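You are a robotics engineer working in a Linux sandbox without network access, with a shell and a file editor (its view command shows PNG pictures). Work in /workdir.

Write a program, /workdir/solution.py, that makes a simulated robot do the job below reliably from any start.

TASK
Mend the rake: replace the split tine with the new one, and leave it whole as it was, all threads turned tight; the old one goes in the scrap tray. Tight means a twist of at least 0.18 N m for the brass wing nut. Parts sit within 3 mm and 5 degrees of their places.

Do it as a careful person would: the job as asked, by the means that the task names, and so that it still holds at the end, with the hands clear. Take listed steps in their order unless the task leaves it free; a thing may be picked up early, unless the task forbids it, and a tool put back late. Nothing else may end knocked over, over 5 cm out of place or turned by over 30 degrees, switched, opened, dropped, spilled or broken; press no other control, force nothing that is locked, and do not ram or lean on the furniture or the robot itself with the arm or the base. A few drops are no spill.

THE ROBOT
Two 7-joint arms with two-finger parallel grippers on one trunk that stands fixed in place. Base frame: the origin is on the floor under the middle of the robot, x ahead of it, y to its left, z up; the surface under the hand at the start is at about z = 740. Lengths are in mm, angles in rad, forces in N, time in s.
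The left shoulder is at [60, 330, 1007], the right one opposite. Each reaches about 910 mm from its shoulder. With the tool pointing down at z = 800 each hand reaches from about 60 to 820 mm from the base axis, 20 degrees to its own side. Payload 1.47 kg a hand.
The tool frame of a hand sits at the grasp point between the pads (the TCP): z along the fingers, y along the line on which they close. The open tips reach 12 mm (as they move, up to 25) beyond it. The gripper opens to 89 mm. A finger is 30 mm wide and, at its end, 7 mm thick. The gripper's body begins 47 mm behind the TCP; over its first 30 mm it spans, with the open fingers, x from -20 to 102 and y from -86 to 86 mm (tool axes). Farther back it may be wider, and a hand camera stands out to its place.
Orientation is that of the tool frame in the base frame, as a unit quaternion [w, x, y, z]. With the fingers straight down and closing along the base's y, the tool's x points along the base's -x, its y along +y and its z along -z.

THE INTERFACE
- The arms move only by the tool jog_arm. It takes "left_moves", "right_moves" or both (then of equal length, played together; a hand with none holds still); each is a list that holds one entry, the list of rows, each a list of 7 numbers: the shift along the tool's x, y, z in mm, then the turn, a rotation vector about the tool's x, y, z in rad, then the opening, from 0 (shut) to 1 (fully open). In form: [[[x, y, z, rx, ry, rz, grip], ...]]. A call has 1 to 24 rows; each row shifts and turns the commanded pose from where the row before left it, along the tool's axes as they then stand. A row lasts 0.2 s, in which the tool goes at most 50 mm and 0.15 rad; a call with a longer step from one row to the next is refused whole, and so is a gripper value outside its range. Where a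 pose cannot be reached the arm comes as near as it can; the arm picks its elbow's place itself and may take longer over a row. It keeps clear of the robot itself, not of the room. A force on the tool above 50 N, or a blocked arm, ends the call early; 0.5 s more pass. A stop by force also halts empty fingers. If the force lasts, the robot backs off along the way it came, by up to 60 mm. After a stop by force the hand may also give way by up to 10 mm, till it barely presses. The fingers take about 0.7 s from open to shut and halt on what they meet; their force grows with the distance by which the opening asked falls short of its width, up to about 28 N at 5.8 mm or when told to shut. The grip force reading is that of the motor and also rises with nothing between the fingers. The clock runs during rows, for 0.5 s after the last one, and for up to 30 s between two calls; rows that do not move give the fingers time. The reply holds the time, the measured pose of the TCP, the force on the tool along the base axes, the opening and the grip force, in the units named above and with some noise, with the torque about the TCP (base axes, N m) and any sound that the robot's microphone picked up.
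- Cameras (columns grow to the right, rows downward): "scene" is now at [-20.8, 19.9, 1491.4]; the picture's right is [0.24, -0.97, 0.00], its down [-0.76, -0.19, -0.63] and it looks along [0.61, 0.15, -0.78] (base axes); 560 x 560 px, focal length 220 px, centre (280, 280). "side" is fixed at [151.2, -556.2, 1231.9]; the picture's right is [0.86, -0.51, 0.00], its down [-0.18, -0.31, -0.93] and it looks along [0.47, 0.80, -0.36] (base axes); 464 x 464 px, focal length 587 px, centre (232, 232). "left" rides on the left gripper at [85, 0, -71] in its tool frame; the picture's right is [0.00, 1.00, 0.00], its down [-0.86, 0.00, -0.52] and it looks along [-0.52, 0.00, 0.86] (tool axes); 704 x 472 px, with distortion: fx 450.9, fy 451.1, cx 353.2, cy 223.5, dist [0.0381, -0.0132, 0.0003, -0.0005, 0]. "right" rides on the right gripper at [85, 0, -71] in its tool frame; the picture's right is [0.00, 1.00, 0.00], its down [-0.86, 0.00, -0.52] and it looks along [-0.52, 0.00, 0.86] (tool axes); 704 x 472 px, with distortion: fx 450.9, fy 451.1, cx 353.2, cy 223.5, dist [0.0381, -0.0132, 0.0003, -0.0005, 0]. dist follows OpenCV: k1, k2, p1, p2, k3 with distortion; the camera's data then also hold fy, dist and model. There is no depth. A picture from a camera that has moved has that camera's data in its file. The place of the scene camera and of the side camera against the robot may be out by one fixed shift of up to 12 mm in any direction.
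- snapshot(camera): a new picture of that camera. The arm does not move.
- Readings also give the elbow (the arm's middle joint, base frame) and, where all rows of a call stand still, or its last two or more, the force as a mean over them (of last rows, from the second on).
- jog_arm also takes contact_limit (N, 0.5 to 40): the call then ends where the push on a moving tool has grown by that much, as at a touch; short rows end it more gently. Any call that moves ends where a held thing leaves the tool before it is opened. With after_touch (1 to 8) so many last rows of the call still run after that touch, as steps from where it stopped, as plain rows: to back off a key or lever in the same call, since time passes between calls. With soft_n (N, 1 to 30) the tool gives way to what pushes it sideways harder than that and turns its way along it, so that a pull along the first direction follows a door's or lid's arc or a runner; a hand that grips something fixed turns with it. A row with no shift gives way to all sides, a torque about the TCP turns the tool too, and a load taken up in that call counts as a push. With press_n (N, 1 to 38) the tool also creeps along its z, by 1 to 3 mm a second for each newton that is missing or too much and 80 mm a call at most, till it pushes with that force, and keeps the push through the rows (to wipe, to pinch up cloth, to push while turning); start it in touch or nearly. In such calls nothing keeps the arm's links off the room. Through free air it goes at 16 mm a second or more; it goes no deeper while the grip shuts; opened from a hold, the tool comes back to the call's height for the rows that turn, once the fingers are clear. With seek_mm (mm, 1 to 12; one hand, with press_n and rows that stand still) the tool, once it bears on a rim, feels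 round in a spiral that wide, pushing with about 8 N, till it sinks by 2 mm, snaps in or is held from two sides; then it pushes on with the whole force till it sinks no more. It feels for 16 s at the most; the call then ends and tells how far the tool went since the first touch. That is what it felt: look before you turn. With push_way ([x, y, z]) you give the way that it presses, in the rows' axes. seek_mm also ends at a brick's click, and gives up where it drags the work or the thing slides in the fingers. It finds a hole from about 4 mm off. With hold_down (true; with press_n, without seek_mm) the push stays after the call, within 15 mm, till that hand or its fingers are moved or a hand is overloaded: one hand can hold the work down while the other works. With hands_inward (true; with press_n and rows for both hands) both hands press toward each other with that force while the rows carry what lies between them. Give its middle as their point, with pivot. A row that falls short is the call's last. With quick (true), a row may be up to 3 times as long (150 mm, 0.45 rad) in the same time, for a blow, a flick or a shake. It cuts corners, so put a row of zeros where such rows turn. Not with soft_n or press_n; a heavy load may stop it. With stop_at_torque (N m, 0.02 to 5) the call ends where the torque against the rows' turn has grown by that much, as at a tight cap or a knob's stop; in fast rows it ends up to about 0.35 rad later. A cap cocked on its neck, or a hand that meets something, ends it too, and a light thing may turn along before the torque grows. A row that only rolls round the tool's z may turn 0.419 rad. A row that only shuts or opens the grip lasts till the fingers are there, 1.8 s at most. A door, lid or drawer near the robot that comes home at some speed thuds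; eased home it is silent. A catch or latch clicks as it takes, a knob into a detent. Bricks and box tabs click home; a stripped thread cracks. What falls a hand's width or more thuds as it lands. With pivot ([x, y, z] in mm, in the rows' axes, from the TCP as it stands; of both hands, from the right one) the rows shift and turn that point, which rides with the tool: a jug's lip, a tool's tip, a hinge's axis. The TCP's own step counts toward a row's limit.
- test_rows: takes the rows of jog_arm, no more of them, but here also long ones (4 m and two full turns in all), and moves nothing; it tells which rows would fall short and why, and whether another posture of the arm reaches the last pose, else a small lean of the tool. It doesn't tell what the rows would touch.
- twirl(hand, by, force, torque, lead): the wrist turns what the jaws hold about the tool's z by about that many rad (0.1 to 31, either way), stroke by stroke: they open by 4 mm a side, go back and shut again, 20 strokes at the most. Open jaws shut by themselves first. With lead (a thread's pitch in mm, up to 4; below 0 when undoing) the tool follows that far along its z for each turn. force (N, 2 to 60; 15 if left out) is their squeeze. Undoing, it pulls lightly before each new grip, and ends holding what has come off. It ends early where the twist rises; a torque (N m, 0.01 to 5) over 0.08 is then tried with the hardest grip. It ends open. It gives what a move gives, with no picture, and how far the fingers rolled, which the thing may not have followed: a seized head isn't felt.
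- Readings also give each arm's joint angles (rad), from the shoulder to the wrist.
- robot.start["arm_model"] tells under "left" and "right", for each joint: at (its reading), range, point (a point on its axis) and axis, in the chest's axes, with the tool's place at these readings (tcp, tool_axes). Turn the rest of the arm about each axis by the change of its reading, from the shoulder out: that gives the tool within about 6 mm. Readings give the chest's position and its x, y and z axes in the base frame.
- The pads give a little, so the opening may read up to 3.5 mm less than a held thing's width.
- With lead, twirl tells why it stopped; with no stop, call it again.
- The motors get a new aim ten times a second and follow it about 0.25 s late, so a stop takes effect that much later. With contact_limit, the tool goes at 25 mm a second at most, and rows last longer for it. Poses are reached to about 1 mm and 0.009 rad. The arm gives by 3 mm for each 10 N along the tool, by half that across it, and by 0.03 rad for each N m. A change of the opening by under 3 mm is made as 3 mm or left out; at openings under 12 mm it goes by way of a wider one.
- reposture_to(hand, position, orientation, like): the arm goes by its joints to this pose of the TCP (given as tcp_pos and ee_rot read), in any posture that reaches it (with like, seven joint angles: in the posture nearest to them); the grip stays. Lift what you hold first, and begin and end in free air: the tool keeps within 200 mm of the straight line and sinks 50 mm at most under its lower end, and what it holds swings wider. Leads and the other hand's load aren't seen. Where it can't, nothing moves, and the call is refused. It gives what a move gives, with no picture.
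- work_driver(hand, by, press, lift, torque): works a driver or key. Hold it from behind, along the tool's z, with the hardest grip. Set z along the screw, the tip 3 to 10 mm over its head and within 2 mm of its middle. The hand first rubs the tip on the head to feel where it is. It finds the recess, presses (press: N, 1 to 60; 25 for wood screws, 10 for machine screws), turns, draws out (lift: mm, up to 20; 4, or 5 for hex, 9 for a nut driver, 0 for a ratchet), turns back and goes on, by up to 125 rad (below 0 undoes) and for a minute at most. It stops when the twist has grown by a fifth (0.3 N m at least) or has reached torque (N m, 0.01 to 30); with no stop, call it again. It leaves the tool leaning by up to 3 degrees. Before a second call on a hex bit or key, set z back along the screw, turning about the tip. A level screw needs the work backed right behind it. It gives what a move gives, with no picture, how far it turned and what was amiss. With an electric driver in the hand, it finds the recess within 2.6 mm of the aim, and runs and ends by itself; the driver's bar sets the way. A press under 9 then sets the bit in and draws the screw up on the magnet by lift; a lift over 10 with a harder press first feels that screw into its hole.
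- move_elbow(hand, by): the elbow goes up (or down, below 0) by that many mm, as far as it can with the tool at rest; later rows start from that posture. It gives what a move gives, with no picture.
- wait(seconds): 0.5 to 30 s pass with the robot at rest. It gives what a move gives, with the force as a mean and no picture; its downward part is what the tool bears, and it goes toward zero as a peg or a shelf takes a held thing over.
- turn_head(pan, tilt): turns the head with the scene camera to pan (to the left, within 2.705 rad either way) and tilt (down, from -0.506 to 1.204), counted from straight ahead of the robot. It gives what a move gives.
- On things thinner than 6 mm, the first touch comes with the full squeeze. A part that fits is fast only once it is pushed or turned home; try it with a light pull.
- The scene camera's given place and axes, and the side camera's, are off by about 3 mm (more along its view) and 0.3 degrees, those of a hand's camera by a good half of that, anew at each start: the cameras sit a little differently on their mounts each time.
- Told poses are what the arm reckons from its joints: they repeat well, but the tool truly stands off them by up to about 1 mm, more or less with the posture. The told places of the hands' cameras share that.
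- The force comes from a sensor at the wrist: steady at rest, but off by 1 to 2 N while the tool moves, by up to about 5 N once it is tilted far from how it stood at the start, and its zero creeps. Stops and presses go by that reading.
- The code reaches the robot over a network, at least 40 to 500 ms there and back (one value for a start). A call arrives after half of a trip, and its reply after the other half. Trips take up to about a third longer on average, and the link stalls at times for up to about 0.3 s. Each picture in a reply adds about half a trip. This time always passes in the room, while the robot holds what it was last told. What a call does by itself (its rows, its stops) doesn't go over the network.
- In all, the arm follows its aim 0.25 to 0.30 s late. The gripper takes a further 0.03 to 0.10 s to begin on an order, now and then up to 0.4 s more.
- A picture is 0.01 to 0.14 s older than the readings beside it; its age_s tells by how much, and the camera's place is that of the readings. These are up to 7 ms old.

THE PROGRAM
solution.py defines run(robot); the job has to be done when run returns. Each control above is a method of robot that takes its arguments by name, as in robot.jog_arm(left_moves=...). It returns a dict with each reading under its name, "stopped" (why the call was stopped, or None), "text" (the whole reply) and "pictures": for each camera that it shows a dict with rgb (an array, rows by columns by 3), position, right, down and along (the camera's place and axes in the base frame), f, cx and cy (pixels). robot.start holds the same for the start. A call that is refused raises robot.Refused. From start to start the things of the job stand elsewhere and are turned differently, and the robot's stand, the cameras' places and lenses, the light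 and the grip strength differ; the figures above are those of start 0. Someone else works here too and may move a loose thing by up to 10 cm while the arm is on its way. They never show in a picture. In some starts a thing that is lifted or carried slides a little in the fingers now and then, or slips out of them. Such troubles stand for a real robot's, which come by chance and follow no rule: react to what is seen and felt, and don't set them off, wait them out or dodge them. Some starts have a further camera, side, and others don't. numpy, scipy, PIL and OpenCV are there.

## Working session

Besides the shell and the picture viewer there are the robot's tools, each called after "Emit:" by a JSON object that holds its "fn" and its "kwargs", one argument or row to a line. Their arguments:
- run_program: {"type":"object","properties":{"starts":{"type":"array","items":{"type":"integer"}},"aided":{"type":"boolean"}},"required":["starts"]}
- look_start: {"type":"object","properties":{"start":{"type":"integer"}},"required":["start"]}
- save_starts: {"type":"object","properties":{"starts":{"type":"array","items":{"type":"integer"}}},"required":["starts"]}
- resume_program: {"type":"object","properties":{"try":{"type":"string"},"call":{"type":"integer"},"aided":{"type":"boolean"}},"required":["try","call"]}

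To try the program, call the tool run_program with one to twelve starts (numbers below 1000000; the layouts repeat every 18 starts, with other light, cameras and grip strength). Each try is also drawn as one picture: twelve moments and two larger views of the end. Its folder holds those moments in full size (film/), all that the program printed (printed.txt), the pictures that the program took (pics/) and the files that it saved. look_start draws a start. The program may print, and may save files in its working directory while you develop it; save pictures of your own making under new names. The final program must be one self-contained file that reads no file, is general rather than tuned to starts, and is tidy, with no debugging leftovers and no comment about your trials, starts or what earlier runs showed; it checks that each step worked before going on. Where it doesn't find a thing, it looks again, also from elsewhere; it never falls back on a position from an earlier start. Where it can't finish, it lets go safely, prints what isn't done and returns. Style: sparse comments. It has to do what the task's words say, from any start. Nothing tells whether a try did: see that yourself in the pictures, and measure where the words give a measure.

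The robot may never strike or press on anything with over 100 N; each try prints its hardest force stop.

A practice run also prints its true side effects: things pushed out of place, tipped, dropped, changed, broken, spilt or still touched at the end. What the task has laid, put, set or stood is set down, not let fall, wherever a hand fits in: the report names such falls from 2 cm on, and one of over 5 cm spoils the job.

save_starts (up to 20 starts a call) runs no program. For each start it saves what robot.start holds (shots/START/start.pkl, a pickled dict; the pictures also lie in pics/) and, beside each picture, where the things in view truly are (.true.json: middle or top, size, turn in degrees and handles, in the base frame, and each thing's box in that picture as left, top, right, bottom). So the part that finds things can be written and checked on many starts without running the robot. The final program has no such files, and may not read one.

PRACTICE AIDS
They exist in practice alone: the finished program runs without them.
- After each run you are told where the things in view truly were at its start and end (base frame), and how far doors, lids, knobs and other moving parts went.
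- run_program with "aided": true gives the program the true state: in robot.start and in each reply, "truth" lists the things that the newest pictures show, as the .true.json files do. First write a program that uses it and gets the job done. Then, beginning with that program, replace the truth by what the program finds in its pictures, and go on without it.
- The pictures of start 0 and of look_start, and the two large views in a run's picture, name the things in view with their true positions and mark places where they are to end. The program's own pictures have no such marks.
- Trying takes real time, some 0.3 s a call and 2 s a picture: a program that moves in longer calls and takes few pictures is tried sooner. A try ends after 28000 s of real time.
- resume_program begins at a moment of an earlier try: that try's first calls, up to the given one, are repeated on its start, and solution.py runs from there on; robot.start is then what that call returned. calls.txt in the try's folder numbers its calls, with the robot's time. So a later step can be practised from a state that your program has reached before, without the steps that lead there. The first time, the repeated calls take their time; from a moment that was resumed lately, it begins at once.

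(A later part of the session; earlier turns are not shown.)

```bash
cd /workdir && cat src/30_parts.py src/35_loose.py
```

```text
# ---------------------------------------------------------------- the parts in a picture
# A pose is (position, rotation). A nut's origin is under its hub, the keeper's in the middle of its top face,
# a tine's on top of its head; z is up when they sit on the rake, x runs along the wings or the keeper.

def hub_outline():
    return np.vstack([ring(HUB_RADIUS, HUB_HEIGHT, count=40), ring(3.17, HUB_HEIGHT, count=24)])


def wing_outline(eye):
    """The edges of both wings that are in view from the eye."""
    pieces = []
    for end in (1, -1):
        for face in (1.85, -1.85):
            corners = [(end * r, face, z) for r, z in WING[1 if face * eye[1] > 2 or end * eye[0] > 40 else 2:]]
            pieces += [line(a, b, 1 + int(norm(np.subtract(a, b)) / 2.5)) for a, b in zip(corners, corners[1:])]
    return np.vstack(pieces)


def flanks(eye, stations, count):
    """The two sides of a round body, given as (radius, height) pairs."""
    side = heading(bearing(eye) + PI / 2)
    return np.vstack([line(way * r0 * side + z0 * UP, way * r1 * side + z1 * UP, count)
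                      for way in (1, -1) for (r0, z0), (r1, z1) in zip(stations, stations[1:])])


def nut_outline(eye):
    front = bearing(eye)
    return np.vstack([hub_outline(), wing_outline(eye), ring(HUB_RADIUS, 0.0, front - 1.3, front + 1.3, 14)])


def stud_outline(eye, length):
    back = bearing(eye) + PI
    return np.vstack([flanks(eye, [(3.0, -1.0), (3.0, 2 - length)], 10), ring(2.9, -0.7, back - 1.5, back + 1.5, 14)])


def keeper_outline(eye, start=-KEEPER[0] / 2):
    """Edges and holes of the keeper, from start to its end."""
    length, width, thickness = KEEPER / [2, 2, 1]
    pieces = []
    for way in (1, -1):
        for z in (0, -thickness)[:1 + int(way * eye[1] > width)]:
            pieces.append(line((start, way * width, z), (length, way * width, z), int((length - start) / 5)))
        if way * length < start:
            continue
        for z in (0, -thickness)[:1 + int(way * eye[0] > length)]:
            pieces.append(line((way * length, 1 - width, z), (way * length, width - 1, z), 8))
        hole = way * STUD_SPAN * X
        pieces.append(ring(3.8, 0.0, count=32) + hole)
        skew, back = thickness * norm((eye - hole)[:2]) / eye[2] / 7.6, bearing(hole - eye)
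        if skew < 0.8:
            pieces.append(ring(3.8, -thickness, back - np.arccos(skew), back + np.arccos(skew), 8) + hole)
    return np.vstack(pieces)


def head_outline(eye):
    back = bearing(eye) + PI
    return np.vstack([ring(HEAD_RADIUS, -0.6, back - 1.6, back + 1.6, 20),
                      ring(HEAD_RADIUS - 0.4, 0.0, back + 2.0, back + 2 * PI - 2.0, 8),
                      flanks(eye, [(HEAD_RADIUS, -1.0), (HEAD_RADIUS, 1 - HEAD_HEIGHT)], 4)])


def tine_outline(eye):
    front = bearing(eye)
    return np.vstack([ring(HEAD_RADIUS - 0.2, 0.0, count=40), ring(HEAD_RADIUS, -HEAD_HEIGHT, front - 1.5, front + 1.5, 12),
                      flanks(eye, [(5.0, -35.0), (5.0, -73.0), (1.8, -TINE_LENGTH)], 8),
                      ring(1.8, -TINE_LENGTH, front - 1.5, front + 1.5, 8)])


def tray_outline():
    x, y = TRAY / 2
    return np.vstack([line((12 - x, way * y, 0), (x - 12, way * y, 0), 24) for way in (1, -1)]
                     + [line((way * x, 12 - y, 0), (way * x, y - 12, 0), 18) for way in (1, -1)])


def fit_level(view, outline, point, yaw, spread, reaches):
    """Fits place and yaw of a level thing; returns them and the share of its outline found."""
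    numbers, found = fit_edges(view, lambda n: placed(outline, upright(at(n, point[2]), n[2])),
                               [*point[:2], yaw], spread, reaches)
    return at(numbers, point[2]), numbers[2], found


def fit_round(view, outline, point, reach):
    """Finds a round thing within reach of a point; returns its place and the share of its outline found."""
    radius = norm(outline[..., :2], axis=-1).max()
    point = point + slide_to_edges(view, outline + point, reach)
    numbers, found = fit_edges(view, lambda n: outline * [n[2], n[2], 1] + at(n, point[2]),
                               [*point[:2], 1], [2, 2, 0.15 / radius])
    return at(numbers, point[2]), found * (abs(numbers[2] - 1) * radius < 0.8)


def fit_held(view, outline_from, tool, grasp, tilts=(0.0,), reach=4.0):
    """Fits the pose of a thing in the tool's frame; the pads leave it free to slide and to swing between them."""
    def pose_of(numbers):
        return grasp[0] + numbers[:3], turn(numbers[3] * Y) @ turn(numbers[4] * UP) @ turn(numbers[5] * X) @ grasp[1]

    def model(numbers):
        return placed(placed(outline, pose_of(numbers)), tool)

    fits = []
    for tilt in tilts:
        guess = np.array([0, 0, 0, tilt, 0, 0.0])
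        outline = outline_from(local(local(view.eye, tool), pose_of(guess)))
        shift = slide_to_edges(view, model(guess), reach, tool[1][:, 2]) @ tool[1]
        for start in (guess, guess + [*shift, 0, 0, 0]):
            numbers, found = fit_edges(view, model, start, [1.5, 0.5, 0.7, 0.04, 0.02, 0.005], (6, 4, 3, 2, 1.5, 1.5))
            fits.append((found - 0.4 * abs(numbers[3]), pose_of(numbers), found))
    return max(fits, key=lambda fit: fit[0])[1:]


def see_nut(view, point, reach):
    """An upright nut near a point of its base: (place, yaw of the wings), or None."""
    point, found = fit_round(view, hub_outline(), point, reach)
    if found < 0.55 or view.share(view.yellow, ring(5.7, HUB_HEIGHT)[:, 0] + point) < 0.5:
        return None
    ridge = np.array([(end * r, 0, z) for end in (1, -1) for r, z in [(11, 17), (12.5, 19), (14, 20), (16, 20), (16, 16)]])

    def fits(yaw):
        pose = upright(point, yaw)
        pixels, normals = crossings(view, placed(wing_outline(local(view.eye, pose)), pose))
        edges = np.minimum(contrast(view, pixels, 1.2 * normals), 0.4).mean()
        return view.share(brass, placed(ridge, pose)) + 3 * edges

    brass = view.brass.astype(np.float32)
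    return point, max(rad(np.arange(0, 180, 2)), key=fits)


def see_stud(view, point, length, reach=3):
    """The top of a stud that stands so far out of the keeper or the beam, or None."""
    point, found = fit_round(view.hues(), stud_outline(view.eye - point, length), point, reach)
    return point if found > 0.4 and view.share(view.grey, [point - k * UP for k in range(6)]) > 0.4 else None


def see_head(view, point, reach, pale=True):
    """The top of a standing tine's head, or None; sound tines are pale, the split one is grey."""
    point, found = fit_round(view, head_outline(view.eye - point), point, reach)
    colour = view.yellow & (view.light > 0.7) if pale else ~view.yellow & ~view.bench
    return point if found > 0.42 and view.share(colour, ring(5, 0.0)[:, 0] + point) > 0.8 else None


def see_keeper(view, point, yaw, reach=6):
    """A level keeper near a guess that may be off by reach along it: (middle of its top, yaw), or None."""
    def hole_mark(hole):
        pixels, normals = crossings(view, ring(3.8, 0.0) + hole)
        return np.minimum(contrast(view, pixels, 1.2 * normals), 0.4).mean() * view.share(red, ring(7.5, 0.0)[:, 0] + hole)

    red, outline = view.red.astype(np.float32), keeper_outline(local(view.eye, upright(point, yaw)))
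    point, yaw, _ = fit_level(view, outline, point, yaw, [3, 3, 0.02], (12, 8, 5, 3))
    mark, shift = max((hole_mark(point + (shift + end) * heading(yaw)), shift)
                      for end in (STUD_SPAN, -STUD_SPAN) for shift in np.arange(-reach, reach, 0.7))
    point, yaw, found = fit_level(view, outline, point + shift * heading(yaw), yaw, [2, 2, 0.01], (5, 3, 2, 1.5))
    return (point, yaw) if found > 0.42 and mark > 0.12 else None


def spot_tray(view, hidden):
    """The tray as a bright rectangle with bench around it: (middle of its rim, yaw), or None."""
    step = 3.0
    grid = np.mgrid[150:1000:step, -700:700:step, TRAY_RIM:TRAY_RIM + 1].transpose(1, 2, 3, 0)[:, :, 0]
    pixels = view.project(grid)
    marks = ((view.grey & (view.light > 0.5)).astype(np.float32) - view.bench) * ~hidden
    chart = view.sample(marks, pixels) * view.inside(pixels).astype(np.float32)
    offsets = np.mgrid[-36:37, -36:37].transpose(1, 2, 0) * step
    best = (0.4, None, 0.0)
    for yaw in rad(np.arange(0, 180, 6)):
        beyond = (abs(offsets @ turn(yaw * UP)[:2, :2]) - TRAY / 2).max(2)
        within, around = (beyond < -2) & (beyond > -30), (beyond > 3) & (beyond < 20)
        scores = [cv2.filter2D(chart, -1, (zone / zone.sum()).astype(np.float32), borderType=cv2.BORDER_CONSTANT)
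                  for zone in (within, around)]
        score = np.minimum(scores[0], -1.3 * scores[1]) + 0.2 * (scores[0] - scores[1])
        index = np.unravel_index(score.argmax(), score.shape)
        if score[index] > best[0]:
            best = (score[index], grid[index], yaw)
    if best[1] is None:
        return None
    point, yaw, found = fit_level(view, tray_outline(), best[1], best[2], [4, 4, 0.06], (8, 5, 3, 2, 2))
    return (point, yaw) if found > 0.4 else None


# ---------------------------------------------------------------- parts that lie anyhow

def rod(*stations):
    return np.vstack([ring(radius, height, count=14)[:, 0] for radius, height in stations])


def slant(axis, other_axis):
    """Angle between two lines, in degrees."""
    return np.degrees(np.arccos(min(abs(axis @ other_axis), 1.0)))


class Part:
    """A body of convex pieces.

    Each kind tells the attitudes in which it rests, its colour, where it can be held (cost, place of the
    fingertips, yaw and pitch of the tool), and its fault: how far an attitude is from the one wanted.
    """
    rolls, perch = (0,), HEAD_TOP

    def __init__(self, name, pieces):
        self.name = name
        self.points, self.cuts = np.vstack(pieces), np.cumsum([len(piece) for piece in pieces])[:-1]
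        self.middle = (self.points.min(0) + self.points.max(0)) / 2
        self.size = np.ptp(self.points, axis=0).max()

    def foot(self, pose):
        return placed(self.points, pose)[:, 2].min()

    def resting(self, point, rotation):
        """The pose with the part's middle over a point and its foot at the point's height."""
        origin = at(point - rotation @ self.middle, 0)
        return at(origin, point[2] - self.foot((origin, rotation))), rotation


class Nut(Part):
    opening, perch = 46.0, KEEPER_TOP
    rests = [turn(rad(roll) * Y) @ turn(rad(tilt) * X)
             for tilt, roll in ((0, 0), (90, -22), (90, 0), (90, 22), (128, 0), (180, 0))]

    def __init__(self):
        wings = [np.array([(end * r, face, z) for r, z in WING for face in (1.85, -1.85)]) for end in (1, -1)]
        super().__init__('nut', [rod((HUB_RADIUS, 0), (HUB_RADIUS, HUB_HEIGHT)), *wings])

    def colour(self, view):
        return view.brass

    def holds(self, pose):
        """A lying nut is best held by its wing tips, with its base sticking out from the fingers."""
        baseward = near(bearing(pose[1][:, 0]) + PI / 2, bearing(-pose[1][:, 2]), PI)
        lying = pose[1][2, 2] < 0.7
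        height = self.perch + 1.5 if pose[0][2] > BEAM_TOP else self.foot(pose) + (-1.5 if lying else 2)
        if lying:
            yield 0, at(placed(18 * UP, pose), height) - 7 * heading(baseward), baseward, 0.0
        for quarter in range(4):
            yield 60 - 10 * (quarter % 2), at(placed(self.middle, pose), height), baseward + quarter * PI / 2, 0.0

    def fault(self, rotation, yaw):
        """Let go at under 40 degrees, a nut rights itself; else it had best lie on its hub, base to the robot."""
        tilt = np.degrees(np.arccos(np.clip(rotation[2, 2], -1, 1)))
        return min(tilt, min(48 + 4 * abs(tilt - 90), 98 + 4 * abs(tilt - 128)) - 8 * rotation[0, 2])


class Keeper(Part):
    opening, rests, rolls = 38.0, [np.eye(3), turn(PI / 2 * X)], (0, 45, -45)

    def __init__(self):
        corners = itertools.product(np.linspace(-0.5, 0.5, 9), (-0.5, 0.5), (-1, 0))
        super().__init__('keeper', [KEEPER * list(corners)])

    def colour(self, view):
        return view.red

    def holds(self, pose):
        depth = abs(pose[1][2, 1:]) @ KEEPER[1:] / 2 - 11
        for axis in (pose[1][:, 0], -pose[1][:, 0]):
            for along in (0, 55, -55, 100, -100):
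                tips = placed(self.middle, pose) + along * axis + depth * UP
                yield abs(along) / 3, tips, bearing(axis), np.arcsin(axis[2])

    def fault(self, rotation, yaw):
        return slant(rotation[:, 2], UP) + slant(rotation[:, 0], heading(yaw))


class Tine(Part):
    opening, rests = 30.0, [turn(rad(tilt) * Y) for tilt in (87, 115, 68)]

    def __init__(self, name, pale):
        self.pale = pale
        super().__init__(name, [rod((HEAD_RADIUS, 0), (HEAD_RADIUS, -HEAD_HEIGHT)),
                                rod((5, -HEAD_HEIGHT), (5, -45), (5, -73), (1.8, -TINE_LENGTH))])

    def colour(self, view):
        if self.pale:
            return view.yellow & ~view.brass
        around = cv2.morphologyEx(view.light, cv2.MORPH_CLOSE, np.ones((35, 35)))
        labels = cv2.connectedComponents((view.light < 0.35).astype(np.uint8))[1]
        fingers = grown(np.isin(labels, labels[-1]) & (labels > 0), 5)
        shaded = (view.light < 0.8 * around) & ~(view.bench | view.yellow | view.red | fingers)
        return grown(~grown(~shaded, 2), 2)

    def holds(self, pose):
        """The new tine is best held by its head, with the point away from the camera."""
        for down, radius in ((5, 8), (45, 6), (70, 5)):
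            for way in (1, -1):
                cost = 0.7 * (down - 5) + 30 * (way < 0) if self.pale else abs(down - 45)
                yield cost, placed(-down * UP, pose) - radius * UP, bearing(-way * pose[1][:, 2]), 0.0

    def fault(self, rotation, yaw):
        return slant(rotation[:, 2], heading(yaw))


NUT, STRIP, NEW_TINE, SPLIT_TINE = Nut(), Keeper(), Tine('new tine', True), Tine('split tine', False)


class Patch:
    """The pixels of a part's colour near a point, in a picture where some of the part may be hidden."""

    def __init__(self, view, part, shown, hidden, point):
        labels = cv2.connectedComponents(shown.astype(np.uint8))[1]
        close = view.covered([cube(point, part.size / 4)]) & shown
        self.view, self.part, self.shown = view, part, np.isin(labels, labels[close])
        self.against = np.where(hidden | shown, 0.35, 1.0) * ~self.shown
        self.area = self.shown.sum()

    def overlap(self, pose):
        """The number of pixels that silhouette and colour share, and the number that either takes up."""
        pixels = self.view.project(placed(self.part.points, pose))
        low, high = (np.clip(edge, 0, self.view.size).astype(int) for edge in (pixels.min(0) - 1, pixels.max(0) + 2))
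        if (high <= low).any():
            return 0, self.area
        drawn, window = np.zeros((high - low)[::-1], np.uint8), np.s_[low[1]:high[1], low[0]:high[0]]
        for piece in np.split((16 * (pixels - low)).astype(np.int32), self.part.cuts):
            cv2.fillConvexPoly(drawn, cv2.convexHull(piece), 1, shift=4)
        return np.count_nonzero(drawn & self.shown[window]), self.area + (drawn * self.against[window]).sum()


def fit_silhouette(part, patches, point):
    """The pose, resting at about the point, that fits the patches best, and their match from 0 to 1."""
    def match(pose):
        both, either = np.sum([patch.overlap(pose) for patch in patches], 0)
        return both / max(either, 1)

    def improve(pose, moves, steps):
        best = match(pose)
        for step in steps:
            for _ in range(15):
                before = best
                for move in np.vstack([moves, -moves]) * step:
                    middle, spin = placed(part.middle, pose), turn(move[3:] * 2.5 / part.size)
                    trial = middle + move[:3] + spin @ (pose[0] - middle), spin @ pose[1]
                    if (score := match(trial)) > best:
                        best, pose = score, trial
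                if best == before:
                    break
        return best, pose

    fits = []
    for rest in part.rests:
        starts = sorted((part.resting(point, turn(yaw * UP) @ rest) for yaw in rad(np.arange(0, 360, 10))), key=match)
        reverse = [pose for pose in starts if (pose[1] @ starts[-1][1].T)[0, 0] < 0]
        fits += [improve(pose, np.eye(6)[[0, 1, 5]], (8, 3, 1, 0.4)) for pose in (starts[-1], reverse[-1])]
    fits.sort(key=lambda fit: -fit[0])
    if len(patches) > 1:
        freed = [improve(pose, np.eye(6), (6, 3, 1.5, 0.6)) for _, pose in fits[:4]]
        fits += [(score - 0.05, pose) for score, pose in freed]
    return max(fits, key=lambda fit: fit[0])[::-1]
```

```bash
cd /workdir && cat src/40_arms.py
```

```text
# ---------------------------------------------------------------- the arms

FULL_OPENING = 88.8
SAFE_HEIGHT = STUD_TOP + 50
MOST_STRETCH = 636.0


def attitude(yaw, lean=LEVEL):
    """Fingers down with the camera toward -heading(yaw), then leaned by a level rotation vector."""
    return turn(lean) @ turn(yaw * UP) @ np.diag([-1.0, 1.0, -1.0])


def yaw_and_lean(rotation):
    axis = np.cross(-UP, rotation[:, 2])
    lean = axis / max(norm(axis), 1e-9) * np.arctan2(norm(axis), -rotation[2, 2])
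    return bearing(-(turn(-lean) @ rotation)[:, 0]), lean


def pitched(yaw, pitch, roll=0.0):
    """An attitude with the camera's side lowered by pitch, then rolled about heading(yaw)."""
    return turn(roll * heading(yaw)) @ attitude(yaw, pitch * heading(yaw - PI / 2))


def righting_pitch(grasp):
    """The pitch at which a part with this pose in the hand stands upright."""
    return np.arctan2(-grasp[1][0, 2], -grasp[1][2, 2])


def other(hand):
    return HANDS[hand == 'left']


def shoulder(hand):
    return np.array([60.0, 330.0 * SIDE[hand], 1007.0])


def rest_pose(hand):
    return np.array([380.0, 340.0 * SIDE[hand], SAFE_HEIGHT + 80]), attitude(PI + SIDE[hand] * PI / 2)


def middle_yaw(hand, point):
    """The yaw at which the last joint is in the middle of its range."""
    return PI + bearing(point - shoulder(hand))


def easy_posture(hand, pose):
    """Roughly the joint angles with the elbow up, between shoulder and hand."""
    swivel = near(yaw_and_lean(pose[1])[0] - middle_yaw(hand, pose[0]), 0)
    return [float(-SIDE[hand] * bearing(pose[0] - shoulder(hand))), 0.2, 0.0, 1.4, 0.0, 1.3, float(SIDE[hand] * swivel)]


def stretch(hand, pose):
    """Distance from the shoulder to the wrist."""
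    x, y, z = local(shoulder(hand), pose)
    return np.hypot(z + 247, np.hypot(x, y) - 76)


def within_reach(hand, pose):
    point, rotation = pose
    for _ in range(100):
        if stretch(hand, (point, rotation)) < MOST_STRETCH + 4:
            break
        point = point + 4 * heading(middle_yaw(hand, point))
    return point, rotation


def hand_points(width):
    half = width / 2
    slices = [(25, -15, 15, half + 7), (0, -15, 15, half + 14), (-25, -18, 18, half + 28), (-52, -20, 20, half + 42),
              (-85, -20, 20, half + 42), (-50, 40, 102, 46), (-100, -40, 102, 55), (-170, -45, 45, 55)]
    return np.array([(x, y, z) for z, back, front, side in slices
                     for x in np.linspace(back, front, 5) for y in np.linspace(-side, side, 7)])


def gap(points, boxes):
    """Least distance from points to boxes."""
    return min((norm(np.maximum(np.maximum(low - local(points, pose), local(points, pose) - high), 0), axis=1).min()
                for pose, low, high in boxes), default=np.inf)


def best_way(hand, options, width, boxes):
    """The poses of the cheapest (cost, poses) that the arm reaches and the hand has room for, or None."""
    points, best = hand_points(width), (np.inf, None)
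    for cost, poses in sorted(options, key=lambda option: option[0]):
        if cost >= best[0]:
            break
        swivel = abs(near(yaw_and_lean(poses[0][1])[0] - middle_yaw(hand, poses[0][0]), 0))
        if swivel > 2.6 or max(stretch(hand, pose) for pose in [raised(poses[0], 45), *poses]) > MOST_STRETCH:
            continue
        room = min(gap(placed(points, pose), boxes) for pose in poses)
        cost += 2 * max(20 - room, 0) + 30 * max(swivel - 2, 0)
        if room > 2 and cost < best[0]:
            best = cost, poses
    return best[1]


class Arms:
    def __init__(self, robot):
        self.robot, self.state = robot, dict(robot.start)
        self.opening = dict.fromkeys(HANDS, FULL_OPENING)
        self.held = dict.fromkeys(HANDS, 0.0)
        self.mount_error = dict.fromkeys(HANDS, LEVEL)

    def pose(self, hand):
        w, x, y, z = self.state[hand + '_ee_rot']
        return np.array(self.state[hand + '_tcp_pos'], float), Rotation.from_quat([x, y, z, w]).as_matrix()

    def yaw(self, hand):
        point, rotation = self.pose(hand)
        last_joint = self.state[hand + '_joint angles'][6]
        return near(yaw_and_lean(rotation)[0], middle_yaw(hand, point) + SIDE[hand] * last_joint)

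    def width(self, hand):
        return self.state[hand + '_grip_width']

    def force(self, hand):
        return np.array(self.state[hand + '_contact_force'], float)

    def twist(self, hand):
        return self.state[hand + '_torque'][2]

    def look(self, camera):
        return View(self.robot.snapshot(camera=camera)['pictures'][camera], self.mount_error.get(camera, LEVEL))

    def row(self, hand, shift=LEVEL, spin=LEVEL):
        return [*map(float, shift), *map(float, spin), min(self.opening[hand] / FULL_OPENING, 1.0)]

    def still(self, hand, count=1):
        return [self.row(hand)] * count

    def jaws(self, hand, width):
        self.opening[hand] = float(width)
        if width:
            self.held[hand] = 0.0
        return self.still(hand)

    def roll(self, hand, yaw_change, step=0.4):
        count = int(np.ceil(abs(yaw_change) / step))
        return [self.row(hand, spin=-yaw_change / count * UP) for _ in range(count)]

    def path(self, hand, goals, step):
        point, rotation = self.pose(hand)
        yaw, lean, rows = self.yaw(hand), yaw_and_lean(rotation)[1], []
        for goal in goals:
            new_yaw, new_lean = yaw_and_lean(goal[1])
            new_yaw, start = near(new_yaw, middle_yaw(hand, goal[0])), point
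            if abs(new_yaw - yaw) > 0.6:
                rows += self.roll(hand, new_yaw - yaw)
                yaw, rotation = new_yaw, attitude(new_yaw, lean)
            count = int(max(norm(goal[0] - start) / step, (abs(new_yaw - yaw) + norm(new_lean - lean)) / 0.14)) + 1
            for part in np.arange(1, count + 1) / count:
                ahead = start + part * (goal[0] - start)
                turned = attitude(yaw + part * (new_yaw - yaw), lean + part * (new_lean - lean))
                rows.append(self.row(hand, (ahead - point) @ rotation, rotvec(rotation.T @ turned)))
                point, rotation = ahead, turned
            yaw, lean = new_yaw, new_lean
            rows += self.still(hand)
        return rows

    def play(self, rows, **options):
        """Runs rows for one or both hands; tells whether they ran to their end."""
        count = max(map(len, rows.values()))
        rows = {hand: moves + self.still(hand, count - len(moves)) for hand, moves in rows.items()}
        for first in range(0, count, 24):
            reply = self.robot.jog_arm(**{hand + '_moves': [moves[first:first + 24]] for hand, moves in rows.items()},
                                       **options)
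            self.state.update(reply)
            for hand in HANDS:
                gone = f'({hand} hand): the held thing left' in reply['text']
                if self.held[hand] and (gone or self.width(hand) < self.held[hand] - 3):
                    self.held[hand] = 0.0
                    raise Again(f'a part slipped out of the {hand} hand')
            if reply['stopped'] or 'out of reach' in reply['text']:
                return False
        return True

    def run_through(self, routes, step=45):
        for _ in range(2):
            if self.play({hand: self.path(hand, goals, step) + self.still(hand) for hand, goals in routes.items()}):
                return
            if 'the held thing left' not in self.state['text']:
                break
        raise Again('a move was cut short')

    def go(self, hand, *goals, step=45):
        self.run_through({hand: goals}, step)

    def rise(self, hand, by, step=45):
        self.go(hand, raised(self.pose(hand), by), step=step)

    def feel(self, hand, *goals, limit=3.0, step=2.0):
        """Moves until something is touched; tells whether it was."""
        return not self.play({hand: self.path(hand, goals, step)}, contact_limit=limit)

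    def reach_for(self, hand, goal, last=25):
        """Takes the open hand down around a thing, the last of the way by feel."""
        self.go(hand, raised(goal, last))
        if self.feel(hand, goal, limit=6, step=5) and self.pose(hand)[0][2] > goal[0][2] + 3:
            raise Again(f'the {hand} hand met something on its way down')

    def weigh(self, hand):
        self.play({hand: self.still(hand, 3)})
        return -self.force(hand)[2]

    def open(self, hand, width):
        self.play({hand: self.jaws(hand, width)})

    def grip(self, hand, least, most):
        self.play({hand: self.jaws(hand, 0) + self.still(hand)})
        if not least < self.width(hand) < most:
            self.open(hand, self.width(hand) + 15)
            raise Again(f'the {hand} hand missed its grip')
        self.held[hand] = least

    def askew(self, hand):
        """Whether the shoulder has swung round or the elbow has sunk, as they may on a straight way."""
        joints = self.state[hand + '_joint angles']
        return abs(joints[0] - easy_posture(hand, self.pose(hand))[0]) > 1.3 or abs(joints[4]) > 0.9

    def swing(self, hand, pose):
        """Goes by the joints into the easy posture; tells whether it could."""
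        x, y, z, w = Rotation.from_matrix(pose[1]).as_quat().tolist()
        try:
            self.state.update(self.robot.reposture_to(hand=hand, position=pose[0].tolist(), orientation=[w, x, y, z],
                                                      like=easy_posture(hand, pose)))
        except self.robot.Refused:
            return False
        if self.state['stopped']:
            raise Again('a move was cut short')
        return True

    def travel(self, goals, height=SAFE_HEIGHT):
        """Up, across and down to the goals; an idle hand that is in the way goes aside first."""
        routes = {}
        for hand in sorted(goals, key=lambda hand: SIDE[hand] * self.pose(hand)[0][1]):
            here, goal, idle = self.pose(hand), goals[hand], other(hand)
            passed = np.linspace(here[0], goal[0], 20) - self.pose(idle)[0]
            if idle not in goals and not self.held[idle] and (
                    norm(passed[:, :2], axis=1).min() < 200 or SIDE[hand] * passed[-1, 1] < 100):
                self.travel({idle: rest_pose(idle), hand: here})
            routes[hand], distance = [goal], norm((goal[0] - here[0])[:2])
            if distance < 4 and norm(rotvec(goal[1].T @ here[1])) < 0.1:
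                continue
            up, across = (within_reach(hand, (at(pose[0], max(pose[0][2], height)), pose[1])) for pose in (here, goal))
            free = not self.held[hand] and max(here[1][2, 2], goal[1][2, 2]) < -0.75
            if free and (distance > 150 or self.askew(hand)):
                if norm(up[0] - here[0]) > 5:
                    self.go(hand, up)
                if self.swing(hand, across):
                    continue
            routes[hand][:0] = up, across
        self.run_through(routes)
```

```bash
cd /workdir && cat src/45_bench.py
```

```text
# ---------------------------------------------------------------- the bench and what is on it

LOOK_HEIGHT = BENCH + 240
TINE_HEIGHT = STUD_TOP + 130
NUT_BOX = [((-18, -9, 0), (18, 9, 21))]
BOXES = {'plates': [((-42, -174, 0), (42, 174, 8)), ((40, -22, 0), (215, 22, 8))],
         'posts': [((-32, 122, 0), (32, 164, 103)), ((-32, -164, 0), (32, -122, 103)), ((170, -20, 0), (210, 20, 115))],
         'wood': [((-19, -146, 80), (19, 146, 109)), ((-10, -94, 20), (10, 94, 124)), ((15, -14, 83), (250, 14, 146))],
         'fittings': [((-12, -130, 108), (12, 130, 156))],
         'holder': [((-26, -40, 0), (26, 40, 52)), ((-9, -9, 0), (9, 9, 108))],
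         'tray': [((-71, y - 3, -25), (71, y + 3, 0)) for y in (-53, 53)]
         + [((x - 3, -56, -25), (x + 3, 56, 0)) for x in (-68, 68)],
         'keeper': [((-128, -11, -12), (128, 11, 0))], 'left': NUT_BOX, 'right': NUT_BOX}
RAKE = ('plates', 'posts', 'wood', 'fittings')


def grips(part, pose):
    """Ways to a lying part: (cost, [start, close, grip, lifted])."""
    for (cost, tips, yaw, slope), pitch, roll in itertools.product(part.holds(pose), (0, 20, -20, -40), (0, 10, -10)):
        rotation = pitched(yaw, slope + rad(pitch), rad(roll))
        goal = tips + (part.opening / 2 + 4) * np.sin(rad(abs(roll))) * UP - rotation @ [12 * np.sign(pitch), 0, 25], rotation
        yield cost + abs(pitch) + 3 * abs(roll), [backed(goal, 70), backed(goal, 30), goal, raised(backed(goal, 70), 60)]


class Bench:
    """Where things are (the nuts go by the names of their hands), and how strays are found and brought back."""

    def __init__(self, robot):
        self.arms = Arms(robot)
        self.places, self.studs, self.on_stud = {}, {}, set(HANDS)
        self.set_rake(LEVEL, PI / 2)

    def set_rake(self, middle, yaw):
        self.yaw = near(yaw - PI / 2, 0, PI)
        self.rake = upright(at(middle, BENCH), self.yaw)
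        self.places.update(dict.fromkeys(RAKE, self.rake))

    def set_studs(self, places):
        self.studs.update({hand: at(point, STUD_TOP) for hand, point in places.items()})
        self.set_rake(np.mean(list(self.studs.values()), 0), bearing(self.studs['left'] - self.studs['right']))

    def camera_to(self, side):
        """The yaw that puts a hand's camera toward the left (1) or right (-1) end of the rake."""
        return self.yaw + PI + side * PI / 2

    def on_rake(self, along, height):
        return at(placed(along * Y, self.rake), height)

    def middle_spot(self):
        """Bare bench in front of the rake that both hands reach."""
        spots = [placed(-distance * X, self.rake) for distance in range(100, 261, 10)]
        return max(spots, key=lambda spot: min(gap(np.linspace(spot - 50 * Y, spot + 50 * Y, 5), self.obstacles()), 45))

    def boxes(self, *names):
        return [(self.places[name], np.array(low, float), np.array(high, float))
                for name in names if name in self.places for low, high in BOXES[name]]

    def obstacles(self, *but):
        return self.boxes(*(name for name in BOXES if name not in but))

    def obstacles_above(self, height, *but):
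        boxes = self.obstacles(*but, *['fittings'] * bool(height > BENCH + 80))
        return [(place, low, high) for place, low, high in boxes if place[0][2] + high[2] > height + 6]

    def look_down(self, hand, point, yaw, height, ahead=0.0):
        """A picture with the point so far toward the camera's side of the TCP."""
        self.arms.travel({hand: within_reach(hand, (at(point, height) + ahead * heading(yaw), attitude(yaw)))},
                         TINE_HEIGHT if self.arms.held[hand] else SAFE_HEIGHT)
        return self.arms.look(hand)

    def search(self, name, hand, around, spot):
        """Looks from two sides where a thing should be, then over the whole bench."""
        arms, stations = self.arms, [(hand, around)]
        grid = [placed(np.array([x, y, 0]), self.rake) for x in (-110, -290, 110) for y in (-330, -110, 110, 330)]
        stations += [(HANDS[int(point[1] < 0)], point) for point in sorted(grid, key=lambda point: norm(point - around))]
        for looker, point in stations:
            if not arms.held[looker]:
                arms.jaws(looker, FULL_OPENING)
            for side in (1, -1):
                height = TINE_HEIGHT if arms.held[looker] else LOOK_HEIGHT
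                found = spot(self.look_down(looker, point, self.camera_to(side * SIDE[looker]), height, -35))
                if found is not None:
                    return found
        raise Again(f'the {name} is nowhere to be seen')

    def set_down(self, hand, pose, opening):
        """Lowers what the hand holds until the bench takes it, at about this tool pose, and lets go."""
        arms = self.arms
        arms.travel({hand: raised(pose, 40)})
        arms.go(hand, raised(pose, 20))
        arms.held[hand] = 0.0
        arms.feel(hand, raised(pose, -8), step=3)
        arms.open(hand, opening)
        arms.rise(hand, 40, 20)

    def coloured(self, view, part):
        """The pixels of a part's colour, less those of known things that look like it."""
        alike = {NUT: self.boxes(*HANDS) + [cube(self.studs[hand], 20) for hand in self.on_stud], STRIP: [],
                 NEW_TINE: self.boxes('wood'), SPLIT_TINE: self.boxes('tray', 'holder', 'posts')}[part]
        return part.colour(view) & ~grown(view.covered(alike), 4)

    def patch(self, view, part, point):
        return Patch(view, part, self.coloured(view, part), view.dark | view.covered(self.obstacles()), point)

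    def candidates(self, view, part):
        """Places on the bench or on top of the rake where a picture seems to show the part, with their match."""
        shown, wood = self.coloured(view, part), view.covered(self.boxes('wood'))
        for blobs in zip(*(view.blobs(shown, level + 8, 80) for level in (BENCH, part.perch))):
            fits = []
            for level, blob in zip((BENCH, part.perch), blobs):
                x, y, _ = local(blob.middle, self.rake)
                if level == BENCH:
                    possible = -360 < x < 250 and abs(y) < 520 and view.share(wood, blob.points) < 0.5
                else:
                    possible = abs(x) < 20 + part.size / 3 and abs(y) < 180
                if possible and part.size / 3 < blob.length < 1.6 * part.size and 6 < blob.width < 60:
                    pose, match = fit_silhouette(part, [self.patch(view, part, blob.middle)], at(blob.middle, level))
                    fits.append((match, at(placed(part.middle, pose), level)))
            if fits:
                yield max(fits, key=lambda fit: fit[0])

    def locate(self, part, hand, around):
        """The pose of a stray part, from two pictures taken over it."""
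        def examine(view):
            likely = [fit for fit in self.candidates(view, part) if fit[0] > 0.55]
            for _, point in sorted(likely, key=lambda fit: norm(fit[1] - around) / 1000 - fit[0])[:2]:
                looker = hand if SIDE[hand] * point[1] > -50 else other(hand)
                x = local(point, self.rake)[0]
                aside = (point[2] == BENCH) * np.sign(x) * max(90 - abs(x), 0) * self.rake[1][:, 0]
                self.arms.jaws(looker, FULL_OPENING)
                views = [self.look_down(looker, point + aside, self.camera_to(side * SIDE[looker]), LOOK_HEIGHT, -15)
                         for side in (-1, 1)]
                pose, match = fit_silhouette(part, [self.patch(view, part, point + 8 * UP) for view in views], point)
                if match > 0.58:
                    return pose
            return None

        return self.search(part.name, hand, around, examine)

    def send_hand(self, owner, options, width, boxes):
        """Brings a hand, the owner if it can, to the first pose of the best way; returns the hand and the way."""
        for hand in (owner, other(owner)):
            if way := best_way(hand, options, width, boxes):
                self.arms.travel({other(hand): rest_pose(other(hand))})
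                self.arms.jaws(hand, width)
                self.arms.travel({hand: way[0]})
                return hand, way
        return None, None

    def pick_up(self, part, pose, owner):
        """Lifts a stray part; returns the hand that holds it and its pose in it, or None if no hand has room."""
        arms, foot = self.arms, part.foot(pose)
        hand, way = self.send_hand(owner, list(grips(part, pose)), part.opening, self.obstacles_above(foot))
        if hand is None:
            return None, None
        start, close, goal, _ = way
        arms.go(hand, close)
        if arms.feel(hand, goal, limit=5, step=4) and norm(arms.pose(hand)[0] - goal[0]) > 6:
            arms.go(hand, start)
            raise Again(f'the {hand} hand met something beside the {part.name}')
        arms.grip(hand, 7, part.opening - 5)
        grasp = compose(inverse(arms.pose(hand)), pose)
        arms.go(hand, close, step=6)
        arms.go(hand, start, within_reach(hand, raised(start, max(STUD_TOP - 45 - foot, 0))))
        return hand, grasp

    def drag(self, part, pose, owner):
        """Wipes a part that no hand can get around toward open bench, with shut fingers; returns about where."""
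        arms, foot, options = self.arms, part.foot(pose), []
        points, middle = placed(part.points, pose), at(placed(part.middle, pose), foot)
        boxes = self.obstacles_above(foot)
        for angle, length in itertools.product(self.yaw + rad(np.arange(0, 360, 30)), (25, 50, 80)):
            shift = length * heading(angle)
            rooms = [gap(points + share * shift, boxes) for share in np.linspace(0, 1, 9)]
            if min(rooms) < min(rooms[0], 3) or rooms[-1] < 10:
                continue
            easy = [grip for grip in grips(part, (pose[0] + shift, pose[1])) if grip[0] <= 50]
            if not any(best_way(hand, easy, part.opening + 10, boxes) for hand in HANDS):
                continue
            front = at(points[(points @ shift).argmax()], foot)
            touches = [(0, middle - 22 * heading(angle)), (15, middle - 11 * heading(angle)), (30, middle),
                       (50, 0.85 * front + 0.15 * middle)]
            for (cost, touch), lean, quarter in itertools.product(touches, (0, 20, 35, 50), range(4)):
                rotation = attitude(angle + quarter * PI / 2, rad(lean) * heading(angle + PI / 2))
                start = touch + 8 * UP - 25 * rotation[:, 2], rotation
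                cost += lean / 2 - min(rooms[-1], 70) + length / 8 - 10 * (quarter % 2)
                options.append((cost, [backed(raised(start, 30), 60), raised(start, 30), start, (start[0] + shift, rotation)]))
        hand, way = self.send_hand(owner, options if foot < BENCH + 80 else [], 0, self.obstacles_above(foot, 'plates'))
        if hand is None:
            raise Again(f'there is no room for a hand around the {part.name}')
        shift = way[3][0] - way[2][0]
        arms.go(hand, way[1])
        arms.feel(hand, raised(way[2], -14), step=4)
        point, rotation = arms.pose(hand)
        arms.feel(hand, (point + shift - UP, rotation), limit=12, step=5)
        arms.rise(hand, 40, 20)
        return middle + shift

    def put_down(self, hand, part, grasp, spot, yaw):
        """Sets a part down as nearly in the wanted attitude as the hand can lean."""
        options, fingertips = [], hand_points(self.arms.width(hand))[:35]
        for way, roll, pitch in itertools.product((yaw, yaw + PI), part.rolls, range(-62, 25, 2)):
            rotation = pitched(way, rad(pitch), rad(roll))
            tool = compose(part.resting(spot, rotation @ grasp[1]), inverse(grasp))
            tool = raised(tool, max(spot[2] - placed(fingertips, tool)[:, 2].min(), 0))
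            cost = part.fault(rotation @ grasp[1], yaw) + abs(pitch) / 10 - 3 * SIDE[hand] * np.sin(way)
            options.append((2 * cost, [tool]))
        way = best_way(hand, options, self.arms.width(hand) + 12, self.obstacles())
        if way is None:
            raise Again(f'there is no room to put the {part.name} down')
        self.set_down(hand, way[0], self.arms.width(hand) + 12)

    def bring_back(self, part, owner, spot, yaw, slack=0.0, pose=None):
        """Moves a stray part, if need be from hand to hand, until it lies as it should; returns its pose.

        With slack it may stay that far off the spot if there is room around it. The split tine is always laid anew.
        """
        around, laid = spot, part is not SPLIT_TINE
        for _ in range(8):
            pose = pose or self.locate(part, owner, around)
            off = norm(at(placed(part.middle, pose), part.foot(pose)) - spot)
            roomy = gap(placed(part.points, pose), self.obstacles()) > 45 and part.foot(pose) < BENCH + 8
            if laid and part.fault(pose[1], yaw) < 20 and (off < 30 or roomy and off < slack):
                return pose
            hand, grasp = self.pick_up(part, pose, owner)
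            if hand is None:
                around = self.drag(part, pose, owner)
            else:
                around, laid = spot if hand == owner else self.middle_spot(), True
                self.put_down(hand, part, grasp, around, yaw if hand == owner else self.camera_to(1))
            pose = None
        raise Again(f'the {part.name} will not lie as it should')
```

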